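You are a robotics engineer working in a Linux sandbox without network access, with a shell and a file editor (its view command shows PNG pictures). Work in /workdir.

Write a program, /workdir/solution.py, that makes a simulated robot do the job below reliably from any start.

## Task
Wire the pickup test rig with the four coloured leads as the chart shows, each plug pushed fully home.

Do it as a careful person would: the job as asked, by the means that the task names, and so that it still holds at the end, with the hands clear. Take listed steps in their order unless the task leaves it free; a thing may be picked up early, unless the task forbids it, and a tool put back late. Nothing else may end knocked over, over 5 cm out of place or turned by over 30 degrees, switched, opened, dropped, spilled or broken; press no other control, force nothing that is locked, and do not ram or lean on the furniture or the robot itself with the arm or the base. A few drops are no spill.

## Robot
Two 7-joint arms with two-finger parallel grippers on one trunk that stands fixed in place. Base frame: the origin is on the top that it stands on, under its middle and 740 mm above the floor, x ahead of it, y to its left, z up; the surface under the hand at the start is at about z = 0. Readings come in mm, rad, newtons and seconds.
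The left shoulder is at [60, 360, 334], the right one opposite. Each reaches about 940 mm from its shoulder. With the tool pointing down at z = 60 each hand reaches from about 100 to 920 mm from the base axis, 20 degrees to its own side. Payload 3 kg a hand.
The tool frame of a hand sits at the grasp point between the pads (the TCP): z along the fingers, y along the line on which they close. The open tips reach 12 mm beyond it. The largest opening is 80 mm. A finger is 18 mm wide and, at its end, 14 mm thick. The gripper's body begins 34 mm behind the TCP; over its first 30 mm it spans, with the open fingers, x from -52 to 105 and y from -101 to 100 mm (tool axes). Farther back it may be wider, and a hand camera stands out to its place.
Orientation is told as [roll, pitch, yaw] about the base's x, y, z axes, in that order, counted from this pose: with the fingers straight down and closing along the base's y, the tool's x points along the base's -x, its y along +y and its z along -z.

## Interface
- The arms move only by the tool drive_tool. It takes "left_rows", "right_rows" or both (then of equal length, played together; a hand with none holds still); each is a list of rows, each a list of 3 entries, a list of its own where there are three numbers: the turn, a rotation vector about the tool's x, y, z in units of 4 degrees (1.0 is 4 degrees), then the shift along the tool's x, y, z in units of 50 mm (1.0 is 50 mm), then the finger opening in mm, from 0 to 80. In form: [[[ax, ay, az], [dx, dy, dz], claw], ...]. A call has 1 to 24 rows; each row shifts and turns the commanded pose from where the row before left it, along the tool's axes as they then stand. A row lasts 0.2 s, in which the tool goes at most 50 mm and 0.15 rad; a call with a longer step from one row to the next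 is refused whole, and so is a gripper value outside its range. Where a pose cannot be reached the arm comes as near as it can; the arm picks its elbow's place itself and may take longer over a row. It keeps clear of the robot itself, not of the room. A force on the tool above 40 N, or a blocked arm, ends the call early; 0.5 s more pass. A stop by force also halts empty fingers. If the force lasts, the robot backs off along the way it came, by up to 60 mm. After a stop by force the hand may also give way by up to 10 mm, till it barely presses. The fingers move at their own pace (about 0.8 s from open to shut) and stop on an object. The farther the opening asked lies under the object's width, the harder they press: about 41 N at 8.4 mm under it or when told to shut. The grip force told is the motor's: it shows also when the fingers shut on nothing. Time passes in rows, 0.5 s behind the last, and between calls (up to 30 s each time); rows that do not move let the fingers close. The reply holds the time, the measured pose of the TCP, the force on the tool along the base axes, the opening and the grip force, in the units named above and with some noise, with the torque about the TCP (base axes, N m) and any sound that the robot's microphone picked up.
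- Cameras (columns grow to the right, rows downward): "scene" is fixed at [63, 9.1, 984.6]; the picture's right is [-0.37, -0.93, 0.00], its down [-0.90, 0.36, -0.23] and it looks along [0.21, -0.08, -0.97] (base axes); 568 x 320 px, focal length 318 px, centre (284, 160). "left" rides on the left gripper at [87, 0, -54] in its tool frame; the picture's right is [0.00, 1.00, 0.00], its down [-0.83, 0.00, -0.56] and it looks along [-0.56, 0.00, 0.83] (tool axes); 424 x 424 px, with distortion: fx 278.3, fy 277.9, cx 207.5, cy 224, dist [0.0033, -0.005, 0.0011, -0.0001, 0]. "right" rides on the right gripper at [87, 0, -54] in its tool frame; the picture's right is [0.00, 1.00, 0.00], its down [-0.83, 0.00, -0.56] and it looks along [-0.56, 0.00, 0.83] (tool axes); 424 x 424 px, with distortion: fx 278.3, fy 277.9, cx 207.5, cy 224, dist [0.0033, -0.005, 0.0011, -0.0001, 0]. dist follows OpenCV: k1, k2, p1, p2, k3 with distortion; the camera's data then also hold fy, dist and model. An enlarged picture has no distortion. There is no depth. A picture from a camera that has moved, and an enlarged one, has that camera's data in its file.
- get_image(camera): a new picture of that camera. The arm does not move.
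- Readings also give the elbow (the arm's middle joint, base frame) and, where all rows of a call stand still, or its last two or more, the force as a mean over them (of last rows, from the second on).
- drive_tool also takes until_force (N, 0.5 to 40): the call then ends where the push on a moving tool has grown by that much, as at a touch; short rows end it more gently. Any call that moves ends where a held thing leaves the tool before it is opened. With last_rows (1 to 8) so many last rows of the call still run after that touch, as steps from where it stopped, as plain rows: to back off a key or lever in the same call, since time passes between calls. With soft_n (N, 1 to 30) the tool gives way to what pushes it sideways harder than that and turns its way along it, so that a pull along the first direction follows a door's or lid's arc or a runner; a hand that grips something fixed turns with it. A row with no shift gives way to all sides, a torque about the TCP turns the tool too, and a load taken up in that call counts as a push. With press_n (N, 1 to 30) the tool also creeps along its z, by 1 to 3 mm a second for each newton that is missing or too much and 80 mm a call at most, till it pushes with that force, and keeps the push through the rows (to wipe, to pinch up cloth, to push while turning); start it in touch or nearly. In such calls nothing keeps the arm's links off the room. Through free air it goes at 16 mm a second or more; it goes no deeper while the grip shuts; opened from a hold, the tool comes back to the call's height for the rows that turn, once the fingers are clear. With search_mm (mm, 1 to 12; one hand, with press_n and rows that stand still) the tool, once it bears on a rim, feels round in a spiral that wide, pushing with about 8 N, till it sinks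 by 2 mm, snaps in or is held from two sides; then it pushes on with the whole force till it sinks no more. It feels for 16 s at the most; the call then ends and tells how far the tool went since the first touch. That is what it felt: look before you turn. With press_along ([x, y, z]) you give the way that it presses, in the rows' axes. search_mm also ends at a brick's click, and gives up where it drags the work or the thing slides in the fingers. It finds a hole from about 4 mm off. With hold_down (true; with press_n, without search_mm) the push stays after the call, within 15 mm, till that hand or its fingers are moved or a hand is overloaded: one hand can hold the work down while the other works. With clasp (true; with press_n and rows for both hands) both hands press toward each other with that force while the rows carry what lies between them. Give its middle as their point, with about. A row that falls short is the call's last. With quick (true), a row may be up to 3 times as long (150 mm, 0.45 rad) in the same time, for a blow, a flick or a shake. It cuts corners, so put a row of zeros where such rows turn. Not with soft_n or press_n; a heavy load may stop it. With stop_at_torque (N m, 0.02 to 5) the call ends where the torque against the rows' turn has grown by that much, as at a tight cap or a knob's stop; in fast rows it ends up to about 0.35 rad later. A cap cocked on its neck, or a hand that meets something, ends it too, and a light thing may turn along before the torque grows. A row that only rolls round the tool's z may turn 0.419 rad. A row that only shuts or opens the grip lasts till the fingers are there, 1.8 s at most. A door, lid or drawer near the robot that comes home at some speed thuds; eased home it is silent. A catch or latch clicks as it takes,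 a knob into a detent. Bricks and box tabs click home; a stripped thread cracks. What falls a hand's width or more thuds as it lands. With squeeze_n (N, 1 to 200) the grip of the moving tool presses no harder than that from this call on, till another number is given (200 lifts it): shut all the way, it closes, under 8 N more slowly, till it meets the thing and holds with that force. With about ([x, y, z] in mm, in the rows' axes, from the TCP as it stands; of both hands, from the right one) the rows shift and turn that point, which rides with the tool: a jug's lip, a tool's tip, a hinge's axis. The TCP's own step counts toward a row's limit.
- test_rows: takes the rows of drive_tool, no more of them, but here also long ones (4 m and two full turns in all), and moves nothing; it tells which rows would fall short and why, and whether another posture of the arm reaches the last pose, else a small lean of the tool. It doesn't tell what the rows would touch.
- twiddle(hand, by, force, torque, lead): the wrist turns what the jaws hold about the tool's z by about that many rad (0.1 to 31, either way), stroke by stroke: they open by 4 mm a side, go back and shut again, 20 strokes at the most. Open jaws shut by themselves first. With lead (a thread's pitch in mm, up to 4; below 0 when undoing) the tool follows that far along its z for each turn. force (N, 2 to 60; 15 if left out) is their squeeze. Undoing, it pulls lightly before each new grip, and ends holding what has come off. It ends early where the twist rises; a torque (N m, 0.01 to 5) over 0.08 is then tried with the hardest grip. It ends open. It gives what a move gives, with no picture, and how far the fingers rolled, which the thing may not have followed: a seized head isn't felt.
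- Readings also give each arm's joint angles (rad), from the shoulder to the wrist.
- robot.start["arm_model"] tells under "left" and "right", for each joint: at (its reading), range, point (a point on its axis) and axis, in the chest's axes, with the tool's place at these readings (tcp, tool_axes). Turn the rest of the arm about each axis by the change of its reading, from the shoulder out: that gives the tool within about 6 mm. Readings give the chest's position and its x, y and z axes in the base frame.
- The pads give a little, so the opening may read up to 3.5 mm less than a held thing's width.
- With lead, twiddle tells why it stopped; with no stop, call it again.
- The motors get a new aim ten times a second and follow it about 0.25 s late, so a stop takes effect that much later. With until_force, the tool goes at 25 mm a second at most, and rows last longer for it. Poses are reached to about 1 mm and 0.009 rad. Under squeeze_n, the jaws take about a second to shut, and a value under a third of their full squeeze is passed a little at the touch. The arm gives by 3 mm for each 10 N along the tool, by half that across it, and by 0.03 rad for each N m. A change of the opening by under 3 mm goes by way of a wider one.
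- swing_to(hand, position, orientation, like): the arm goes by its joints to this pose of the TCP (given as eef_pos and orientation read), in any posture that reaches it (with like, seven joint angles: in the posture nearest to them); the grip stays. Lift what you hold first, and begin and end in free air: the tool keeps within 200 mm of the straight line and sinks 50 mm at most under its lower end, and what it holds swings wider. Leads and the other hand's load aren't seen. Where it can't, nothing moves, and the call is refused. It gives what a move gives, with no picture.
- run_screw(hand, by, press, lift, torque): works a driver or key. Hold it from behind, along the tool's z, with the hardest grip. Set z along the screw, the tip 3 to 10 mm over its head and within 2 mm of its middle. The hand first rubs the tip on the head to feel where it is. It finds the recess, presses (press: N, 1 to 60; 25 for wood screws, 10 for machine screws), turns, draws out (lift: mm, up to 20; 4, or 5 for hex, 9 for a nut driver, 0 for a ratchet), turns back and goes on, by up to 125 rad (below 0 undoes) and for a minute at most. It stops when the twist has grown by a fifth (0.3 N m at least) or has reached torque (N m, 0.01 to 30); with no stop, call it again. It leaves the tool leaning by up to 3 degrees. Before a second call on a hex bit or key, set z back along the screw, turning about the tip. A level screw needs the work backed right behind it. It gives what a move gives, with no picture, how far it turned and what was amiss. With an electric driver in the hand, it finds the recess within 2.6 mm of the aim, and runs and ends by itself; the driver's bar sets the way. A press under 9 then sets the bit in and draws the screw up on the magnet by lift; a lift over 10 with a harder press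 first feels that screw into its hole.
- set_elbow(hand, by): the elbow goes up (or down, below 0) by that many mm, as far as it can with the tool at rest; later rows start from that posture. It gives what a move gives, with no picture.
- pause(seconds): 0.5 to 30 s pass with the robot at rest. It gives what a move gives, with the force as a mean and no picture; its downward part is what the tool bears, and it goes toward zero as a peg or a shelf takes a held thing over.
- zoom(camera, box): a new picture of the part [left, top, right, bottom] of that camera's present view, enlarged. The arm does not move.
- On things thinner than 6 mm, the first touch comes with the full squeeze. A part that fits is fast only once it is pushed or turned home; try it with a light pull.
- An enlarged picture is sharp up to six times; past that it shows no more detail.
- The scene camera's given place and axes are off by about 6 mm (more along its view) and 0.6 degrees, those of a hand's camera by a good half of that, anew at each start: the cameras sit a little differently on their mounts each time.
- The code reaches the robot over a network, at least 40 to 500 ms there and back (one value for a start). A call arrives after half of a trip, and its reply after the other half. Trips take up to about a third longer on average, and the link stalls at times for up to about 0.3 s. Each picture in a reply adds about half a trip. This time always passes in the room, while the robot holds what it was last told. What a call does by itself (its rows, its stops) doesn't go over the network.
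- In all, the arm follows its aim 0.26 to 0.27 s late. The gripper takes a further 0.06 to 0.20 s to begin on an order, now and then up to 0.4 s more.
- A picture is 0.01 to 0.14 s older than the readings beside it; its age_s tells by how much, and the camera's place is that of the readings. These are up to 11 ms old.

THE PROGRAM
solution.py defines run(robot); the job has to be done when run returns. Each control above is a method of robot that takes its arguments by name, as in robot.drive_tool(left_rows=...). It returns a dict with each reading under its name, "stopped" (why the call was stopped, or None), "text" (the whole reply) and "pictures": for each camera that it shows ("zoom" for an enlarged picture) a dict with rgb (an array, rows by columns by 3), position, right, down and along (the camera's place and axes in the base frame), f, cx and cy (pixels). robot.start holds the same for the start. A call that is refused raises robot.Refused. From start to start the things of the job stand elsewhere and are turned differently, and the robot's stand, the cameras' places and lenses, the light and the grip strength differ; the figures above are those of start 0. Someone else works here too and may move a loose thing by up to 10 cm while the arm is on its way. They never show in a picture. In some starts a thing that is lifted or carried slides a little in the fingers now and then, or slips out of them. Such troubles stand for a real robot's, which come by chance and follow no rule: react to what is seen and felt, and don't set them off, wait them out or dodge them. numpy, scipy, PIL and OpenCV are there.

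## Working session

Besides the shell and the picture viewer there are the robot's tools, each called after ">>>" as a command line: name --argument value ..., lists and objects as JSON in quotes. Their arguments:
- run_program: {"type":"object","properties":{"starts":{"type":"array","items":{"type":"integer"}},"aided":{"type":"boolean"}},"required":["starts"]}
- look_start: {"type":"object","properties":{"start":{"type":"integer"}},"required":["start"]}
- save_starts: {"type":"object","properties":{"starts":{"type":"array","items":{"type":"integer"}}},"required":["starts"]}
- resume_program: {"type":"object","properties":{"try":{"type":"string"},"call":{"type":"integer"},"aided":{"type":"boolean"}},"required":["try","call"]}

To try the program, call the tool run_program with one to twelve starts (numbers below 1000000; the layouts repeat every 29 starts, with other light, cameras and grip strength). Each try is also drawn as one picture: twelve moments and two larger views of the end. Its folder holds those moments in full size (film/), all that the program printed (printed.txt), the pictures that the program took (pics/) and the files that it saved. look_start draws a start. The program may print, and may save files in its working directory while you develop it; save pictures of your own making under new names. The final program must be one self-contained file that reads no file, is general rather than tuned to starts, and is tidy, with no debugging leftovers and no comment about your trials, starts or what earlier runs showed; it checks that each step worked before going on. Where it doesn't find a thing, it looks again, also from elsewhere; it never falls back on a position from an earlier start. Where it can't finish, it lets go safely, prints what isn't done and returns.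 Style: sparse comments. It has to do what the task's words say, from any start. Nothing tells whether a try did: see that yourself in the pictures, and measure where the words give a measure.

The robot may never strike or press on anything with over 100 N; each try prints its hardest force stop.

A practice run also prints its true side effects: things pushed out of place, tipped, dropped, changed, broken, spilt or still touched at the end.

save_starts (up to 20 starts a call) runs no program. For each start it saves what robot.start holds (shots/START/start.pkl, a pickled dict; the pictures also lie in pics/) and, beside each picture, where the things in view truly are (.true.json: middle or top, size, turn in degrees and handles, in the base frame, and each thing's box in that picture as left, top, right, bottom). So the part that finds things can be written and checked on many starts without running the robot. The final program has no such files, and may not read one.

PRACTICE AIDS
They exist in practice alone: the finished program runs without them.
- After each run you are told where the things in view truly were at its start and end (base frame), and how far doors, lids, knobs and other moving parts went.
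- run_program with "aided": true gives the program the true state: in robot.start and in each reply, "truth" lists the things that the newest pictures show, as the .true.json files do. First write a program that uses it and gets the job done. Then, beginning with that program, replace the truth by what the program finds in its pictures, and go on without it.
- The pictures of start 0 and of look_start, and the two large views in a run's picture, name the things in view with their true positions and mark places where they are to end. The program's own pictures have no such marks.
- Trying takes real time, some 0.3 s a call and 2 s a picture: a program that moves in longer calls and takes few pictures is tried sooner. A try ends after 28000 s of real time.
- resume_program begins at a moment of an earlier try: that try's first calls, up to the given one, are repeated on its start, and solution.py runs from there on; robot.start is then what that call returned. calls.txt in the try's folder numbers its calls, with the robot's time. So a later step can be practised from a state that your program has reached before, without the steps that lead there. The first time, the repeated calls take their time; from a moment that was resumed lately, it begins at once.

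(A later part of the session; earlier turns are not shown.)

```bash
cd /workdir && cat src/h_job.py
```

```text
BARREL_TILT, SEAT_DEPTH = 23.0, 28.0
# How high a plug may look in its socket: if no snap was heard, after the snap, and when a further press moved nothing.
UNHEARD, SNAPPED, PRESSED_AGAIN = -np.inf, 1.0, 6.0
# How a plug may be offered: the giver's lean, yaw and roll, and the side from which the taker comes.
OFFERS = [(15, 60, -15, -1), (15, 60, -30, -1), (15, 30, 0, -1), (15, 30, 15, -1), (60, -60, 30, 1)]


def barrel_pose(plug, holder_axes, way):
    """The tool pose that takes a barrel from behind while another hand holds the shaft."""
    return plug.at(-18), frame(turn(holder_axes[:, 2], way * BARREL_TILT) @ plug.axis, -plug.axis)


def by_barrel(colour):
    """A plug in the frame of a tool that has taken it from behind."""
    axis = turn(Y, -BARREL_TILT) @ Z
    return Plug(colour, 18 * axis, axis)


class Bench:
    """What is known of the rig and the leads, and the ways to find out more."""

    def __init__(self, robot):
        self.bot = Bot(robot)
        self.wiring, self.seated, self.serves, self.high = {}, {}, {}, {}
        self.tolerance = {}

    @property
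    def rig(self):
        return self.bot.rig

    def view_rig(self, hand, attempt):
        """Finds the rig roughly and takes pictures of its sockets from several sides."""
        side = hand.side
        for x, y in ((400, -60 + 70 * side), (400, -60), (470, -60), (330, -60), (400, -200), (400, 100)):
            hand.go(np.array([x, y, 300.0 + 40 * attempt]), upright(0, 34))
            views = [hand.look()]
            table = level_grid(np.arange(140.0, 320, 2), np.arange(y - 150.0, y + 150, 2), 0)
            hand.camera.grey = np.median(views[0].sample(views[0].rgb, table).reshape(-1, 3), 0)
            self.bot.rig = find_rig(views[0]) or self.rig
            if self.rig:
                break
        else:
            raise Trouble("the rig was not found")
        for along, yaw, pitch, distance in ((-40, 35, 25, 175), (50, -40, -5, 190), (0, -110, 15, 170)):
            target = self.rig.to_base([0, along + (30 + 50 * attempt) * side, SOCKET_Z])
            poses = [hand.aiming(target, distance + more, upright(yaw * side, pitch)) for more in (0, 25, 50)]
            with contextlib.suppress(Trouble):
                hand.go(*min(poses, key=lambda pose: hand.posture(*pose)[0] + pose[0][2] / 15))
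                views.append(hand.look(target, 105))
        hand.park()
        return views + [hand.look(self.rig.to_base([0, along, SOCKET_Z]), 110) for along in (-110, 130)]

    def locate_rig(self):
        views = []
        for attempt in range(3):
            for hand in self.bot.hands:
                with contextlib.suppress(Trouble):
                    views += self.view_rig(hand, attempt)
                hand.park()
            rig = self.rig and calibrate(views, self.rig)
            if rig:
                break
        else:
            raise Trouble("the sockets of the rig were not found")
        self.bot.rig = rig
        for hand in self.bot.hands:
            self.serves[hand] = [k for k in range(len(SOCKET_Y)) if all(
                hand.posture(*self.over(k, by_barrel(None), height))[0] < 4 for height in (115, -SEAT_DEPTH))]

    def learn_wiring(self):
        for hand in (self.bot.right, self.bot.left):
            middle = 0.0
            for back, height, elsewhere in ((30, 360, -140), (30, 360, 140), (10, 390, 0), (60, 340, 0)):
                with contextlib.suppress(Trouble):
                    hand.go(self.rig.to_base([-back, middle, height]), upright(self.rig.yaw, -18))
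                    seen = chart_middle(hand.look(), self.rig)
                    if seen is not None and abs(seen - middle) < 30:
                        halves = chart_points(self.rig, seen + np.array([125, -125]), [150])[0]
                        self.wiring = read_chart(*(chart_labels(hand.look(half, 150), self.rig, seen, side)
                                                   for half, side in zip(halves, (1, -1)))) or {}
                    middle = elsewhere if seen is None else seen
                if self.wiring:
                    return hand.park()
            hand.park()
        raise Trouble("the chart could not be read")

    def home(self, k):
        colour = next(colour for colour, sockets in self.wiring.items() if k in sockets)
        return Plug(colour, self.rig.sockets[k] * [1, 1, 0] + HOME_Z * Z, -Z)

    def over(self, k, held, height):
        """The tool pose that has a held plug upright, with its tip this high over a socket."""
        axes = upright(self.rig.yaw, np.degrees(np.arctan2(-held.axis[0], held.axis[2])))
        return self.rig.sockets[k] + height * Z - axes @ held.at(TIP), axes

    def free(self, colour):
        return [k for k in self.wiring[colour] if k not in self.seated]

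    def anchor(self, colour):
        """Where the cable leaves a seated plug of a lead, or None."""
        return next((plug.at(TAIL) for plug in self.seated.values() if plug.colour == colour), None)

    def givers(self, colour):
        return [hand for hand in self.bot.hands if set(self.free(colour)) & set(self.serves[hand.other])]

    def look_at_socket(self, k):
        """How high the plug in a socket stands as seen from close by, or None."""
        hand, home = self.bot.left if self.rig.sockets[k][1] > -60 else self.bot.right, self.home(k)
        height = None
        for yaw in (0, -100 * hand.side):
            if height is None:
                with contextlib.suppress(Trouble):
                    hand.go(*hand.aiming(home.at(BARREL_REAR), 280, upright(yaw)))
                    height = standing_height(home, [hand.look(home.middle, 50)])
        hand.park()
        return height

    def inspect(self):
        """Looks which of the plugs put in so far are there, and which of those stand too high."""
        self.high = {}
        for box in ([0, 1, 2], [3, 4, 5, 6], [7]):
            if self.tolerance.keys() & box:
                sockets = self.rig.sockets[box]
                views = [hand.look(sockets.mean(0) + 20 * Z, np.ptp(sockets[:, 1]) / 2 + 40) for hand in self.bot.hands]
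                for k in self.tolerance.keys() & box:
                    height = standing_height(self.home(k), views)
                    if (height is None) == (k in self.seated) or (height or 0) > self.tolerance[k]:
                        height = self.look_at_socket(k)
                    self.seated.pop(k, None)
                    if height is not None:
                        self.seated[k] = self.home(k)
                        if height > self.tolerance[k]:
                            self.high[k] = height

    def plugs_in(self, view, colour):
        """Candidates in one view, leaving out the seated plugs and the arms' bases."""
        balls = np.vstack([hand.arm.balls(hand.joints[None])[0, :5] - [0, 0, 0, 15] for hand in self.bot.hands]
                          + [[*plug.at(BARREL_MIDDLE), 16] for plug in self.seated.values()])

        def allowed(points):
            sight = unit(points - view.eye)
            aside = np.linalg.norm(np.cross(sight[:, None], balls[:, :3] - view.eye), axis=-1)
            nearer = sight @ (balls[:, :3] - view.eye).T < np.linalg.norm(points - view.eye, axis=-1, keepdims=True)
            return ~((aside < balls[:, 3]) & nearer).any(1)

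        if colour not in view.plugs:
            view.plugs[colour] = lying_plugs(view, colour, allowed) if self.free(colour) else []
        return view.plugs[colour]

    def neighbours(self, plug, view):
        """The other plugs that a view shows, and the seated ones."""
        found = [other for colour in COLOURS for other in self.plugs_in(view, colour) if other.score > 0.55]
        line = [plug.at(BARREL_MIDDLE), view.at_height(view.project(plug.at(BARREL_MIDDLE)), BARREL_R) - 0.01 * Z]
        found = [other for other in found if segment_distance(other.at(BARREL_MIDDLE), *line) > 11]
        return found + list(self.seated.values())

    def find(self, colour, wide):
        """The loose plugs of a lead in a wide view from each hand, each with its enlarged views."""
        guesses = [place_in_depth(plug, view, wide, self.rig) for view in wide for plug in self.plugs_in(view, colour)]
        found, tried, count = [], list(self.seated.values()), len(self.free(colour))
        for guess in sorted(guesses, key=lambda plug: -plug.score)[:8]:
            sure = sum(plug.score > 0.75 for plug, _ in found)
            if sure < count and not any(guess.same_as(other) for other in tried):
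                views = [hand.look(guess.middle, 50) for hand in self.bot.hands]
                plug = refine_loose(guess, views, self.rig, 2.5)
                known = [other for other, _ in found] + list(self.seated.values())
                if plug.score > 0.5 and abs(plug.axis[2]) < 0.85 and not any(plug.same_as(other) for other in known):
                    found.append((plug, views))
                tried += [guess, plug]
        found.sort(key=lambda item: -item[0].score)
        return [item for item in found[:count] if item[0].score > found[0][0].score - 0.2]


class Job(Bench):
    def __init__(self, robot):
        super().__init__(robot)
        self.misses = []
        self.setbacks = collections.Counter()

    def missed(self, plug):
        """The hands that failed to take a plug where it lies."""
        return [hand for hand, other in self.misses if plug.same_as(other)]

    def choose(self, found, wide, alone=False):
        """The best grasp on the plugs found, with that plug's views. Alone, other loose plugs are left out."""
        options = []
        for plug, views in found:
            view = min(wide, key=lambda view: np.linalg.norm((view.eye - plug.middle)[:2]))
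            hands = [] if self.missed(plug) else self.givers(plug.colour)
            others = list(self.seated.values()) if alone else self.neighbours(plug, view)
            grasp = plan_grasp(shaft_grips(plug), hands, others, view)
            if grasp and grasp.cost < 8 + 2 * self.setbacks[plug.colour]:
                # The plug that lies nearer to the boxes goes first, so that the easier one is left.
                options.append((grasp.cost + min(self.rig.distance(plug.middle), 90) / 30, grasp, views))
        return min(options, key=lambda option: option[0])[1:] if options else None

    def hover(self, grasp):
        """Brings the fingers over a grip, and straight down for the last part, so as not to sweep through cables."""
        hand = grasp.hand
        tcp, axes = hand.aim
        if np.linalg.norm((tcp - grasp.tcp)[:2]) > 20 or angle_between(axes, grasp.axes) > 20:
            hand.clear_out()
            hand.go(grasp.tcp + max(TRAVEL_Z - grasp.tcp[2], HOVER) * Z, grasp.axes, grasp.joints)
        if hand.claw != grasp.opening:
            hand.set_claw(grasp.opening)
        if hand.aim[0][2] > grasp.tcp[2] + HOVER + 20:
            hand.edge(grasp.tcp + HOVER * Z, grasp.axes)

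    def look_again(self, grasp, far_views, grips):
        """Looks at a plug from right above it and plans the grasp anew."""
        hand, plug = grasp.hand, grasp.plug
        self.hover(grasp)
        view = hand.look(plug.middle, 75)
        if refine(plug, [view], 2 * np.eye(3)[:2], 0.05 * np.cross(Z, plug.axis)).score < 0.4:
            raise Trouble("the plug is not where it was seen")
        plug = refine_loose(plug, [view, view] + far_views, self.rig, 1.5)
        plug = refine(plug, [view], np.eye(3)[:2], 0.03 * np.cross(Z, plug.axis), 4, 1.3)
        grasp = plan_grasp(grips(plug), [hand], self.neighbours(plug, view), view)
        if not grasp:
            raise Trouble("there is no room for the fingers")
        return grasp

    def take(self, grasp):
        hand = grasp.hand
        self.hover(grasp)
        hand.edge(grasp.tcp + max(17, 60 - grasp.tcp[2]) * Z, grasp.axes)
        touched = hand.sink(grasp.tcp[2])
        if (touched or hand.force[2] > 2) and not grasp.lengthwise:
            hand.shift(0.8 * Z)
        if hand.pose[0][2] > grasp.tcp[2] + grasp.leeway:
            raise Trouble("the fingers came down on something")
        hand.set_claw(grasp.grip.width - 5 if grasp.lengthwise else 0)
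        if not hand.holds(grasp.grip.width):
            hand.set_claw(grasp.opening)
            raise Trouble("the fingers did not close on what they should")

    def lift(self, hand, colour):
        anchor = self.anchor(colour)
        toward = np.zeros(3) if anchor is None else (anchor - hand.aim[0]) * [1, 1, 0]
        slack = unit(toward) * np.clip(np.linalg.norm(toward) - 230, 0, 80)
        force = min(5 + 2 * self.setbacks[colour], 11)
        if not (hand.rise(130, force=force) and hand.rise(aside=slack, force=force)):
            hand.put_down()
            raise Trouble("the lead is caught")
        if not hand.holds(2 * SHAFT_R):
            raise Trouble("the plug slipped out")

    def open_spot(self, plug, grasp, view):
        """How far to carry what a grasp holds so that the plug comes to lie where it can be picked up."""
        spots = level_grid(self.rig.origin[0] - np.arange(110.0, 211, 25), np.arange(-275.0, 151, 25), 7).reshape(-1, 3)
        others, anchor = self.neighbours(plug, view), self.anchor(plug.colour)
        ways = (spots - plug.middle) * [1, 1, 0]
        lengths = np.linalg.norm(ways, axis=1)
        around = spots[:, None] + level_grid(*[np.arange(-40.0, 41, 4)] * 2, 0).reshape(-1, 3)
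        cost = lengths / 70 + np.maximum(45 - lengths, 0) / 5 + np.maximum(230 - spots[:, 0], 0) / 50
        cost += sum(15 * ramp(view.sample(view.map(colour), around), 0.3, 0.8).mean(1)
                    for colour in COLOURS if colour != plug.colour)
        cost += sum(np.maximum(55 - other.distance(spots), 0) / 12 for other in others)
        cost += sum(np.maximum(165 - other.distance(spots), 0) / 50 for other in self.seated.values())
        if anchor is not None:
            span = np.linalg.norm(grasp.tcp + ways - anchor, axis=1)
            cost += np.maximum(span + grasp.grip.reach + 90 - CABLE_LENGTH, 0) / 15
        reachable = [k for k in np.argsort(cost)[:20]
                     if grasp.hand.posture(grasp.tcp + ways[k], grasp.axes, grasp.joints)[0] < 12]
        for k in reachable[:10]:
            moved = Plug(plug.colour, spots[k], plug.axis * [1, 1, 0])
            later = plan_grasp(shaft_grips(moved), self.givers(plug.colour), others, view)
            if later and later.cost < 6:
                return ways[k]
        if not reachable:
            raise Trouble("there is no open place within reach")
        return ways[reachable[0]]

    def carry(self, grasp, plug, way):
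        hand = grasp.hand
        self.take(grasp)
        # A move away from the boxes leads out from under the seated cables and may stay low.
        low = way[0] < -0.7 * np.linalg.norm(way) and self.rig.to_rig(plug.middle)[0] < -30
        free = hand.rise(grasp.tcp[2] + 20 if low else TRAVEL_Z)
        if not hand.holds(grasp.grip.width):
            hand.set_claw(grasp.opening)
            raise Trouble("the lead slipped out")
        if free:
            hand.shift(way, 10, until_force=5)
        hand.sink(max(grasp.tcp[2] - grasp.plug.middle[2] + BARREL_R + 1, 15))
        hand.set_claw(grasp.opening)

    def relocate(self, plug, close, wide):
        """Moves a plug into the open: by its barrel, else by its cable, traced from it or from its seated mate."""
        view, seated = wide[0], plug in self.seated.values()
        others = self.neighbours(plug, view)
        missed = self.missed(plug)
        for hands in ([hand.other for hand in missed], self.bot.hands) if close and len(missed) < 2 else ():
            grasp = plan_grasp(barrel_grips(plug), hands, others, view)
            if grasp and grasp.cost < 14:
                self.misses.append((grasp.hand, plug))
                way = self.open_spot(plug, grasp, view)
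                return self.carry(self.look_again(grasp, close, barrel_grips), plug, way)
        self.misses.clear()
        path = trace_cable(plug, wide, self.rig, CABLE_LENGTH if seated else 220)
        grasp = plan_grasp(cable_grips(plug.colour, path[:10:-1] if seated else path), self.bot.hands,
                           others + [plug], view)
        if not grasp:
            raise Trouble(f"the {plug.colour} cable cannot be gripped")
        if seated:
            plug = Plug(plug.colour, path[-1], path[-1] - path[-3])
        self.carry(grasp, plug, self.open_spot(plug, grasp, view))

    def station(self, giver, held, toward):
        """Where to hand a plug over, and from which side: easy for both arms and within the cable's reach."""
        side, options, random = giver.side, [], np.random.default_rng(self.setbacks.total())
        anchor = self.anchor(held.colour)
        for back, y, (lean, yaw, roll, way) in itertools.product((130, 170), range(-200, 101, 50), OFFERS):
            pose = (np.array([self.rig.origin[0] - back, y, 235.0]),
                    turn(Z, yaw * side) @ turn(Y, roll) @ upright(-90 * side, -lean))
            cost = abs(y - toward) / 120 + max(0, 250 - pose[0][0]) / 80
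            if anchor is not None:
                span = np.linalg.norm(held.in_base(*pose).at(TAIL - 50) - anchor - 50 * Z)
                cost += (max(0, span - 200) / 35) ** 2
            options.append((cost + random.uniform(0, min(self.setbacks[held.colour], 2)), pose, way * side))
        best, bound = None, np.inf
        for cost, pose, way in sorted(options, key=lambda option: option[0]):
            if cost + 0.4 > bound:
                break
            strain, joints = giver.posture(*pose)
            if cost + strain < bound:
                goal, axes = barrel_pose(held.in_base(*pose), pose[1], way)
                cost += strain + giver.other.posture(goal - 70 * axes[:, 2], axes, other=joints)[0]
                if cost < bound:
                    best, bound = (pose, way), cost
        if best is None:
            raise Trouble("there is no place to hand the plug over")
        return best

    def hand_over(self, giver, held, toward):
        """The two grips close at right angles, so that together they centre and align the plug."""
        taker = giver.other
        pose, way = self.station(giver, held, toward)
        giver.go(*pose, tether=self.anchor(held.colour))
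        if not giver.holds(2 * SHAFT_R):
            raise Trouble("the plug slipped out")
        plug = held.in_base(*giver.pose)
        goal, axes = barrel_pose(plug, giver.pose[1], way)
        taker.go(goal - 70 * axes[:, 2], axes)
        taker.set_claw(38)
        taker.edge(goal - 40 * axes[:, 2], axes)
        taker.shift(40 * axes[:, 2], 5, until_force=8)
        if (goal - taker.pose[0]) @ axes[:, 2] < 5:
            taker.set_claw(0)
        if not taker.holds(2 * BARREL_R):
            taker.set_claw(38)
            taker.shift(-80 * axes[:, 2], 20)
            raise Trouble("the plug was not handed over")
        held = plug.in_fingers(*taker.pose)
        giver.set_claw(36)
        taker.shift(-80 * axes[:, 2], 20)
        giver.park()
        return held

    def depth(self, hand, held):
        return SOCKET_Z - held.in_base(*hand.pose).at(TIP)[2]

    def push_home(self, hand, held, k, snapped=False):
        """Presses till the plug snaps in, with a new grip if it jams, and lets go."""
        for tries_left in (2, 1, 0):
            snapped |= hand.press(18, 14, soft_n=1)
            hand.set_claw(20)
            if snapped or not tries_left:
                break
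            hand.edge(*self.over(k, held, -min(self.depth(hand, held), 18)))
            hand.set_claw(0)
        self.misses.clear()
        self.seated[k] = self.home(k)
        self.tolerance[k] = SNAPPED if snapped else PRESSED_AGAIN if self.tolerance[k] > UNHEARD else UNHEARD
        hand.back_off(35)
        hand.rise(aside=-25 * X)

    def plug_in(self, hand, held, k):
        self.tolerance[k] = UNHEARD
        hand.edge(*self.over(k, held, 6))
        hand.shift(-20 * Z, 4, until_force=5)
        snapped = self.depth(hand, held) < 7 and hand.press(16, 10, search_mm=7)
        if self.depth(hand, held) < 7:
            hand.edge(*self.over(k, held, 40))
            raise Trouble("the plug did not find the socket")
        self.push_home(hand, held, k, snapped)

    def insert(self, hand, held, k):
        hand.go(*self.over(k, held, 115), tether=self.anchor(held.colour))
        if not hand.holds(2 * BARREL_R):
            raise Trouble("the plug slipped out")
        hand.edge(*self.over(k, held, 40))
        self.plug_in(hand, held, k)

    def rake(self, hand, held, k):
        """Draws out a plug whose barrel stands on a cable, feels for the nut and sweeps it clear with the tip."""
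        del self.seated[k]
        tcp, axes = self.over(k, held, 14)
        errors = []
        for aside in (-4.5, 4.5):
            hand.edge(tcp, axes)
            hand.edge(tcp + aside * X - 3 * Z, axes)
            hand.shift(-18 * Z, 2, until_force=2)
            errors.append(self.depth(hand, held))
        held = Plug(held.colour, held.at(-max((error for error in errors if error < 4), default=0)), held.axis)
        hand.edge(tcp, axes)
        room = box_distance(self.rig.to_rig(self.rig.sockets[k]), RIG_BOXES[3:]) - 5
        for way in (min(room, 28) * X, -28 * X, 15 * Y, -15 * Y):
            hand.edge(*self.over(k, held, 1.6))
            hand.shift(self.rig.axes @ way, 6, until_force=2.5)
        return held

    def reseat(self, k):
        """Takes a plug that is not home by the barrel and pushes it in, if need be after clearing the socket."""
        held = by_barrel(self.seated[k].colour)
        tcp, axes = self.over(k, held, max(self.high[k], 5) - SEAT_DEPTH)
        hands = [hand for hand in self.bot.hands if k in self.serves[hand]]
        hand = hands[self.setbacks[k] % len(hands)]
        hand.go(tcp - 35 * axes[:, 2] + 110 * Z, axes)
        hand.set_claw(24)
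        hand.edge(tcp - 35 * axes[:, 2], axes)
        hand.shift(35 * axes[:, 2], 5, until_force=8)
        hand.set_claw(0)
        if not hand.holds(2 * BARREL_R):
            hand.set_claw(24)
            hand.back_off(35)
            raise Trouble("the seated plug could not be gripped")
        if self.tolerance[k] == UNHEARD:
            return self.plug_in(hand, self.rake(hand, held, k), k)
        if self.high[k] > PRESSED_AGAIN:
            self.tolerance[k] = UNHEARD
        self.push_home(hand, held, k)

    def wire(self, grasp, views):
        """Puts one plug into a free socket of its lead."""
        giver, colour = grasp.hand, grasp.plug.colour
        try:
            grasp = self.look_again(grasp, views, shaft_grips)
            self.take(grasp)
        except Trouble:
            self.misses.append((giver, grasp.plug))
            raise
        held = grasp.plug.in_fingers(*giver.pose)
        k = min(set(self.free(colour)) & set(self.serves[giver.other]),
                key=lambda k: abs(self.rig.sockets[k][1] - grasp.plug.at(TAIL - 60)[1]))
        self.lift(giver, colour)
        held = self.hand_over(giver, held, (grasp.tcp[1] + self.rig.sockets[k][1]) / 2)
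        self.insert(giver.other, held, k)

    def fetch(self, colour, found):
        """Looks for a lead from elsewhere; takes a plug if that shows a way, else moves one into the open."""
        if found:
            x, y = self.rig.origin[0] - 110, np.mean([plug.middle[1] for plug, _ in found])
        else:
            places = [(-110, self.rig.sockets[self.wiring[colour], 1].mean()), (-50, -330), (-180, -60), (-50, 150)]
            ahead, y = places[self.setbacks[colour] % len(places)]
            x = self.rig.origin[0] + ahead
        hand = self.bot.left if y > -60 else self.bot.right
        hand.go(np.array([max(x + 30, 280), np.clip(y, -260, 200), 330]), upright(0, 20))
        wide = [hand.look(np.array([x, y, 0]), 260), hand.other.look()]
        found = self.find(colour, wide) or found
        mates = [plug for plug in self.seated.values() if plug.colour == colour]
        if not found and not (mates and self.setbacks[colour] > 1):
            raise Trouble(f"no {colour} plug was found")
        plug, close = found[self.setbacks[colour] % len(found)] if found else (mates[0], None)
        target, radius = (plug.at(TAIL - 40), 170) if found else (plug.middle - 60 * X, 230)
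        views = [hand.look(target, radius), hand.other.look(target, radius)]
        hand.park()
        choice = self.choose(found, wide[:1])
        if choice:
            return self.wire(*choice)
        self.relocate(plug, close, views + [hand.look(target, radius)])
        self.setbacks[colour] += 1

    def step(self, leads):
        """Works on the first of the leads that no other loose plug is in the way of."""
        wide = [hand.look(self.rig.to_base([-140, 40 * hand.side, 0]), 230) for hand in self.bot.hands]
        try:
            for colour in leads:
                found = self.find(colour, wide)
                choice = self.choose(found, wide)
                if choice or not self.choose(found, wide, alone=True):
                    break
            if choice:
                self.wire(*choice)
            else:
                self.fetch(colour, found)
        except Trouble:
            self.setbacks[colour] += 1
        self.recover(colour)

    def lay_down(self, hand, colour):
        if hand.rise():
            tcp, anchor = hand.aim[0], self.anchor(colour)
            poses = [(np.array([self.rig.origin[0] - back, y, 60.0]), upright(yaw, -25 * hand.holds(2 * BARREL_R)))
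                     for back in (130, 170) for y in (-170, -90, -10, 70) for yaw in range(-135, 181, 45)]
            near = tcp if anchor is None else anchor
            spot, axes = min(poses, key=lambda pose: hand.posture(*pose)[0] + np.linalg.norm(pose[0] - near) / 100)
            hand.go(spot * [1, 1, 0] + TRAVEL_Z * Z, axes, hand.posture(spot, axes)[1], anchor)
        hand.put_down()

    def recover(self, colour=None):
        """Lays down what the hands hold and parks them."""
        for attempt in range(5):
            with contextlib.suppress(Trouble):
                for hand in sorted(self.bot.hands, key=lambda hand: hand.loaded):
                    if attempt and not hand.parked:
                        hand.sidestep()
                    if hand.loaded and attempt < 3:
                        self.lay_down(hand, colour)
                    elif hand.loaded:
                        hand.put_down()
                    hand.park()
                return
        raise Trouble("the arms could not get clear")

    def run(self):
        for hand in self.bot.hands:
            hand.claw = 80.0
            hand.shift(np.array([-20, 0, max(10, 380 - hand.pose[0][2])]), 45)
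            hand.park()
        self.locate_rig()
        self.learn_wiring()
        for _ in range(60):
            high = [k for k in self.high if self.setbacks[k] < 6]
            leads = [colour for colour in COLOURS if self.free(colour) and self.setbacks[colour] < 12]
            if high:
                with contextlib.suppress(Trouble):
                    self.reseat(high[0])
                self.setbacks[high[0]] += 1
                self.recover()
            elif leads:
                self.step(sorted(leads, key=lambda colour: self.setbacks[colour] // 6))
            else:
                break
            self.inspect()

    def report(self):
        missing = [f"the {colour} plug in {SOCKET_NAMES[k]}" for colour, sockets in self.wiring.items()
                   for k in sockets if k not in self.seated or k in self.high]
        if not self.wiring:
            print("Not done: no lead is wired.")
        else:
            print(f"Not done: {', '.join(missing)}." if missing else "All plugs are home.")


def run(robot):
    job = Job(robot)
    try:
        job.run()
    except Trouble as trouble:
        print(f"Stopped: {trouble}.")
        with contextlib.suppress(Trouble):
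            job.recover()
    job.report()
```

```bash
cd /workdir && cat src/a_geom.py src/b_view.py src/c_rig.py src/d_chart.py
```

```text
"""Wires the pickup test rig as its chart shows.

One hand lifts a plug by its shaft, the other takes it by the barrel and pushes it into the socket.
Lengths are in mm, in the base frame unless said otherwise.
"""
import collections
import contextlib
import functools
import heapq
import itertools

import cv2
import numpy as np
from PIL import Image, ImageDraw, ImageFont
from scipy.optimize import least_squares, linear_sum_assignment
from scipy.spatial.transform import Rotation

X, Y, Z = np.eye(3)
DOWN = np.diag([-1.0, 1.0, -1.0])

# The plug along its axis, counted from its middle toward the tip.
TIP, BARREL_FRONT, BARREL_REAR, TAIL = 36.0, 8.0, -26.0, -36.0
BARREL_MIDDLE, BARREL_R, SHAFT_R, RELIEF_R, CABLE_R = -9.0, 7.0, 3.2, 4.3, 2.2
CABLE_LENGTH, CABLE_STEP = 400.0, 6.0
COLOURS = ["white", "yellow", "red", "blue"]

# The rig in its own frame: x away from the robot, y along the row of sockets.
SOCKET_NAMES = ["NECK pickup", "MIDDLE pickup", "BRIDGE pickup", "selector IN A", "selector IN B", "selector IN C",
                "selector OUT", "meter IN"]
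SOCKET_Z, HOME_Z = 43.0, 51.0
SOCKET_Y = np.array([220.0, 160, 100, 3, -39, -81, -123, -220])
# The three boxes, then the pickups and the knob that stand on them.
RIG_BOXES = np.array([
    [[-31, 54, 0], [101, 266, 44]], [[-35, -145, 0], [76, 25, 44]], [[-35, -266, 0], [74, -174, 44]],
    [[22, 58, 0], [96, 262, 58]], [[35, -127, 0], [65, -97, 64]]], float)
CHART_FOOT, CHART_TOP = 85.0, 285.0


class Trouble(Exception):
    """A step did not work out."""


class Refusal(Trouble):
    """The robot would not make a move."""


def unit(v):
    v = np.asarray(v, float)
    return v / (np.linalg.norm(v, axis=-1, keepdims=True) + 1e-12)


def spin(vector):
    return Rotation.from_rotvec(vector).as_matrix()


def turn(axis, degrees):
    return cv2.Rodrigues(unit(axis) * np.radians(degrees))[0]


def frame(z, x):
    z = unit(z)
    x = unit(x - z * (x @ z))
    return np.column_stack([x, np.cross(z, x), z])


def upright(yaw=0.0, pitch=0.0):
    """Tool axes with the fingers down; a positive pitch points them toward the camera's side."""
    return turn(Z, yaw) @ turn(Y, pitch) @ DOWN


def angle_between(a, b):
    return np.degrees(np.linalg.norm(Rotation.from_matrix(a.T @ b).as_rotvec()))


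def box_distance(points, boxes):
    gap = np.maximum(boxes[:, 0] - points[..., None, :], points[..., None, :] - boxes[:, 1])
    return (np.linalg.norm(np.maximum(gap, 0), axis=-1) + np.minimum(gap.max(-1), 0)).min(-1)


def segment_distance(points, a, b):
    t = np.clip((points - a) @ (b - a) / ((b - a) @ (b - a)), 0, 1)
    return np.linalg.norm(points - a - t[..., None] * (b - a), axis=-1)


def hand_boxes(gap):
    """The hand in its tool frame; the first six boxes are the fingers."""
    g = gap / 2
    finger = [[[-9, g, -7], [9, g + 14, 11.8]], [[-10, g + 5, -20], [10, g + 20, -7]],
              [[-11, g + 9, -36], [11, g + 26, -20]]]
    other = [[[a[0], -b[1], a[2]], [b[0], -a[1], b[2]]] for a, b in finger]
    body = [[[-23, -101, -105], [23, 101, -35]], [[-52, -17, -88], [-23, 17, -43]],
            [[76, -14, -86], [112, 14, -49]], [[23, -10, -100], [90, 10, -72]], [[-44, -44, -260], [44, 44, -105]]]
    return np.array(finger + other + body, float)


def surface_points(boxes, step=8.0):
    points = []
    for low, high in boxes:
        axes = [np.linspace(a, b, int(np.ceil((b - a) / step)) + 1) for a, b in zip(low, high)]
        grid = np.stack(np.meshgrid(*axes), -1).reshape(-1, 3)
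        points.append(grid[((grid == low) | (grid == high)).any(1)])
    return np.vstack(points)


class Camera:
    """A hand camera: its lens, its seat in the tool frame and the colour in which it sees the table."""

    def __init__(self, picture, tcp, axes):
        self.f = picture["f"]
        self.centre = np.array([picture["cx"], picture["cy"]])
        self.size = np.array(picture["rgb"].shape[1::-1])
        seat = np.column_stack([picture[k] for k in ("right", "down", "along")])
        self.axes = Rotation.from_matrix(axes.T @ seat).as_matrix()
        self.place = axes.T @ (picture["position"] - tcp)
        self.grey = np.full(3, 110.0)


class View:
    """A picture with the poses that both hands had; the first of them carried the camera."""

    def __init__(self, picture, camera, hands):
        self.rgb, self.f = picture["rgb"], picture["f"]
        self.centre = np.array([picture["cx"], picture["cy"]])
        self.camera, self.hands = camera, hands
        self.tcp, self.tool = hands[0][:2]
        self.maps, self.plugs = {}, {}

    @property
    def eye(self):
        return self.tcp + self.tool @ self.camera.place

    @property
    def axes(self):
        return self.tool @ self.camera.axes

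    def project(self, points):
        d = (points - self.eye) @ self.axes
        return self.centre + self.f * d[..., :2] / np.maximum(d[..., 2:], 1e-3)

    def at_height(self, pixels, z):
        flat = (pixels - self.centre) / self.f
        ray = np.concatenate([flat, np.ones_like(flat[..., :1])], -1) @ self.axes.T
        return self.eye + ray * (z - self.eye[2]) / np.minimum(ray[..., 2:], -1e-3)

    def sample(self, image, points, mode=cv2.INTER_LINEAR):
        """The image at a two-dimensional array of points."""
        return cv2.remap(image, self.project(points).astype(np.float32), None, mode, borderMode=cv2.BORDER_REPLICATE)

    def frames(self, points, border=2):
        pixels = self.project(points)
        return ((pixels > border) & (pixels < np.array(self.rgb.shape[1::-1]) - 1 - border)).all(-1)

    def sees(self, points, border=2):
        """Which points lie in the picture with no hand in front of them."""
        seen = self.frames(points, border)
        for tcp, tool, gap in self.hands:
            boxes = hand_boxes(gap)[:8 if tcp is self.tcp else None]
            eye = (self.eye - tcp) @ tool
            ray = ((points - self.eye) @ tool)[..., None, :] + 1e-9
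            for low, high in boxes:
                t = np.stack([low - eye, high - eye]) / ray
                enter, leave = t.min(-2).max(-1), t.max(-2).min(-1)
                seen &= ~((enter < leave) & (enter < 1) & (leave > 0))
        return seen

    def map(self, name):
        """How much each pixel looks like a lead's colour or like black: about 0 for the table, 1 for a match."""
        if name not in self.maps:
            rgb = cv2.GaussianBlur(self.rgb.astype(np.float32), (0, 0), 0.6) / self.camera.grey.astype(np.float32)
            r, g, b = np.moveaxis(np.log(rgb + 0.06), -1, 0)
            low, high = np.minimum(np.minimum(r, g), b), np.maximum(np.maximum(r, g), b)
            self.maps = {
                "red": ramp(r - g, 0.25, 0.75),
                "yellow": ramp(g - b, 0.4, 0.9) * ramp(r - g, 0.65, 0.45) * ramp(r - g, -0.15, 0.0),
                "blue": ramp(b - g, 0.12, 0.42),
                "white": 2 * (low - 0.1) - 2 * ramp(high - low, 0.2, 0.5) * np.maximum(low, 0),
                "black": ramp(high, -0.25, -0.75),
                "light": (r + g + b) / 3}
        return self.maps[name]


def ramp(value, zero, one):
    return np.clip((value - zero) / (one - zero), 0, 1)


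def level_grid(xs, ys, z):
    x, y = np.meshgrid(xs, ys, indexing="ij")
    return np.stack([x, y, np.full_like(x, z)], -1)


class Rig:
    def __init__(self, x, y, yaw):
        self.origin, self.yaw, self.axes = np.array([x, y, 0.0]), yaw, turn(Z, yaw)
        self.sockets = self.to_base(np.array([[0, along, SOCKET_Z] for along in SOCKET_Y]))

    def to_base(self, points):
        return self.origin + np.asarray(points, float) @ self.axes.T

    def to_rig(self, points):
        return (points - self.origin) @ self.axes

    def distance(self, points):
        return box_distance(self.to_rig(points), RIG_BOXES)

    def hides(self, points, eye):
        """Which points lie behind a box as seen from high above."""
        return self.distance(points + (eye - points) * ((42 - points[..., 2:]) / eye[2]).clip(0)) < 0

    def floor(self, points):
        """The height of the table or of the boxes' tops under these points."""
        return np.where(self.distance(points * [1, 1, 0] + 20 * Z) < 0, RIG_BOXES[0, 1, 2], 0.0)


def hole_scores(view, grid, step):
    """How much each grid point looks like a hole that is darker than its nut all the way round."""
    light = cv2.GaussianBlur(view.sample(view.map("light"), grid, cv2.INTER_CUBIC), (0, 0), 0.4 / step)
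    n = int(7 / step)
    y, x = np.mgrid[-n:n + 1, -n:n + 1] * step
    radius, bearing = np.hypot(x, y), np.arctan2(y, x)
    scores = []
    for k in range(8):
        sector = np.cos(bearing - k * np.pi / 4) > 0.9
        nut = sector & (radius > 4.3) & (radius < 5.9)
        hole = sector & (radius < 3.0) | (radius < 1.2)
        scores.append(cv2.filter2D(light, -1, (nut / nut.sum() - hole / hole.sum()).astype(np.float32)))
    return np.sort(scores, 0)[:3].mean(0)


def find_rig(view):
    grid = level_grid(np.arange(240.0, 620), np.arange(-560.0, 440), SOCKET_Z)
    scores = np.clip(cv2.dilate(hole_scores(view, grid, 1.0), np.ones((5, 5))), 0, 1) * view.frames(grid, 8)
    scores, grid = cv2.GaussianBlur(scores.astype(np.float32), (0, 0), 1)[::2, ::2], grid[::2, ::2]
    best = (0.0, None)
    for yaw in np.arange(-20, 20.1, 0.5):
        shifts = SOCKET_Y[:, None] * turn(Z, yaw)[:2, 1] / 2
        total = sum(cv2.warpAffine(scores, np.array([[1, 0, -dy], [0, 1, -dx]]), scores.shape[::-1])
                    for dx, dy in shifts)
        top = np.unravel_index(total.argmax(), total.shape)
        if total[top] > best[0]:
            best = (total[top], Rig(*grid[top][:2], yaw))
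    return best[1] if best[0] > 3.8 else None


def find_hole(view, near, reach):
    """The pixel of the socket hole within reach of a point, or None."""
    if not view.sees(near + np.array([[6, 6, 0], [6, -6, 0], [-6, 6, 0], [-6, -6, 0]]), 4).all():
        return None
    offsets = np.arange(-reach - 8, reach + 8.1, 0.25)
    grid = level_grid(near[0] + offsets, near[1] + offsets, SOCKET_Z)
    scores = hole_scores(view, grid, 0.25) * (np.linalg.norm(grid - near, axis=-1) < reach + 1.5)
    top = np.unravel_index(scores.argmax(), scores.shape)
    if scores[top] < 0.4 or np.linalg.norm(grid[top] - near) > reach:
        return None
    weight = np.clip(scores - 0.8 * scores[top], 0, None) * (np.linalg.norm(grid - grid[top], axis=-1) < 2.5)
    return view.project((grid * weight[..., None]).sum((0, 1)) / weight.sum())


def calibrate(views, rig):
    """Fits the seats of the cameras and the place of the rig to the socket holes in all views."""
    cameras = list(dict.fromkeys(view.camera for view in views))
    given = [(camera.place, camera.axes) for camera in cameras]

    def place(x):
        for camera, (seat, axes), change in zip(cameras, given, x[3:].reshape(-1, 6)):
            camera.place, camera.axes = seat + 4 * change[:3], axes @ spin(0.006 * change[3:])
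        return Rig(*x[:3])

    def misses(x):
        sockets = place(x).sockets
        return np.array([view.at_height(pixel, SOCKET_Z)[:2] - sockets[k, :2] for view, k, pixel in holes])

    x = np.r_[rig.origin[:2], rig.yaw, np.zeros(6 * len(cameras))]
    for reach in (14, 3):
        sockets = place(x).sockets
        holes = [(view, k, find_hole(view, socket, reach)) for view in views for k, socket in enumerate(sockets)]
        holes = [hole for hole in holes if hole[2] is not None]
        if len(holes) < 6:
            break
        x = least_squares(lambda x: np.r_[misses(x).ravel() / 0.2, x[3:]], x, loss="soft_l1").x
    good = [hole for hole, miss in zip(holes, misses(x)) if np.linalg.norm(miss) < 0.8]
    if len({k for _, k, _ in good}) < 6 or any(sum(v.camera is c for v, _, _ in good) < 10 for c in cameras):
        place(np.zeros_like(x))
        return None
    return place(x)




def chart_points(rig, ys, ups):
    """Points on the plane in which the chart leans behind the boxes, as seen from the front."""
    up, y = np.meshgrid(ups, ys, indexing="ij")
    return rig.to_base(np.stack([CHART_FOOT + 30 + 0.53 * up, y, 0.85 * up], -1))


def chart_middle(view, rig):
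    """Where along the rig the chart's coloured bars stand, or None."""
    ys = np.arange(-400.0, 400, 2)
    grid = chart_points(rig, ys, np.arange(50.0, 330, 2))
    bars = sum((view.sample(view.map(colour), grid) * view.frames(grid)).max(0) > 0.6
               for colour in ("red", "yellow", "blue"))
    return np.median(ys[bars >= 2]) if (bars >= 2).sum() > 20 else None


def word_shape(ink):
    """A line of text, cut to its ink and brought to a standard size and contrast."""
    x, y, width, height = cv2.boundingRect((ink > 0.5 * np.percentile(ink, 97)).astype(np.uint8))
    shape = cv2.resize(ink[y:y + height, x:x + width], (160, 20), interpolation=cv2.INTER_AREA)
    shape = cv2.GaussianBlur(shape, (0, 0), 0.8)
    return shape / (np.percentile(shape, 95) + 1e-6)


def printed(text):
    page = Image.new("L", (900, 160))
    ImageDraw.Draw(page).text((20, 20), text, 255, ImageFont.load_default(80), stroke_width=2)
    return word_shape(np.asarray(page, np.float32))


def mismatch(seen, model):
    """The difference of two lines of text, with the columns of one stretched to suit the other."""
    costs = ((seen[:, :, None] - model[:, None]) ** 2).mean(0)
    total = np.r_[costs[0, :3], np.full(costs.shape[1] - 3, np.inf)]
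    for cost in costs[1:]:
        before = np.r_[np.inf, np.inf, total]
        total = cost + np.min([total + 0.06, before[1:-1], before[:-2] + 0.06], 0)
    return total[-3:].min()


def chart_labels(view, rig, middle, side):
    """The framed labels on one side of the chart, each as its text and the colour of the bar that ends at it."""
    grid = chart_points(rig, middle + 130 * side + np.arange(130.0, -130, -0.5), np.arange(340.0, -20, -0.5))
    ink = cv2.morphologyEx(view.sample(view.map("light"), grid, cv2.INTER_CUBIC), cv2.MORPH_BLACKHAT, np.ones((21, 21)))
    paper = ((ink < 0.08) & view.frames(grid)).astype(np.uint8)
    labels = []
    for contour in cv2.findContours(paper, cv2.RETR_LIST, cv2.CHAIN_APPROX_SIMPLE)[0]:
        corners = cv2.boxPoints(cv2.minAreaRect(contour))
        corners = corners[np.argsort(np.arctan2(*(corners - corners.mean(0)).T[::-1]))]
        width, height = np.linalg.norm(corners[[1, 3]] - corners[0], axis=1)
        if 190 < width < 330 and 50 < height < 110 and cv2.contourArea(contour) > 0.85 * width * height:
            flatten = cv2.getAffineTransform(corners[:3], np.float32([[-5, -8], [245, -8], [245, 68]]))
            text = word_shape(cv2.warpAffine(1 - np.exp(-ink), flatten, (240, 60)))
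            beside = cv2.transform(np.float32([[[120 + side * d, 30] for d in (140, 150, 160)]]),
                                   cv2.invertAffineTransform(flatten))[0].astype(int)
            bar = grid[beside[:, 1].clip(0, len(grid) - 1), beside[:, 0].clip(0, grid.shape[1] - 1)][None]
            shares = {c: 0.3 if c == "white" else view.sample(view.map(c), bar).mean() for c in COLOURS}
            labels.append((text, max(shares, key=shares.get)))
    return labels


def read_chart(left, right):
    """The two sockets of each lead from the labels on both sides of the chart, or None if they make no sense."""
    if any(sorted(colour for _, colour in labels) != sorted(COLOURS) for labels in (left, right)):
        return None
    models = [printed(name) for name in SOCKET_NAMES]
    costs = np.array([[mismatch(text, model) for model in models] for text, _ in left + right])
    rows, sockets = linear_sum_assignment(costs)
    if (costs[rows, sockets] - costs.min(1)).max() > 0.5 or costs[rows, sockets].max() > 9:
        return None
    return {colour: [int(k) for k, (_, bar) in zip(sockets, left + right) if bar == colour] for colour in COLOURS}
```

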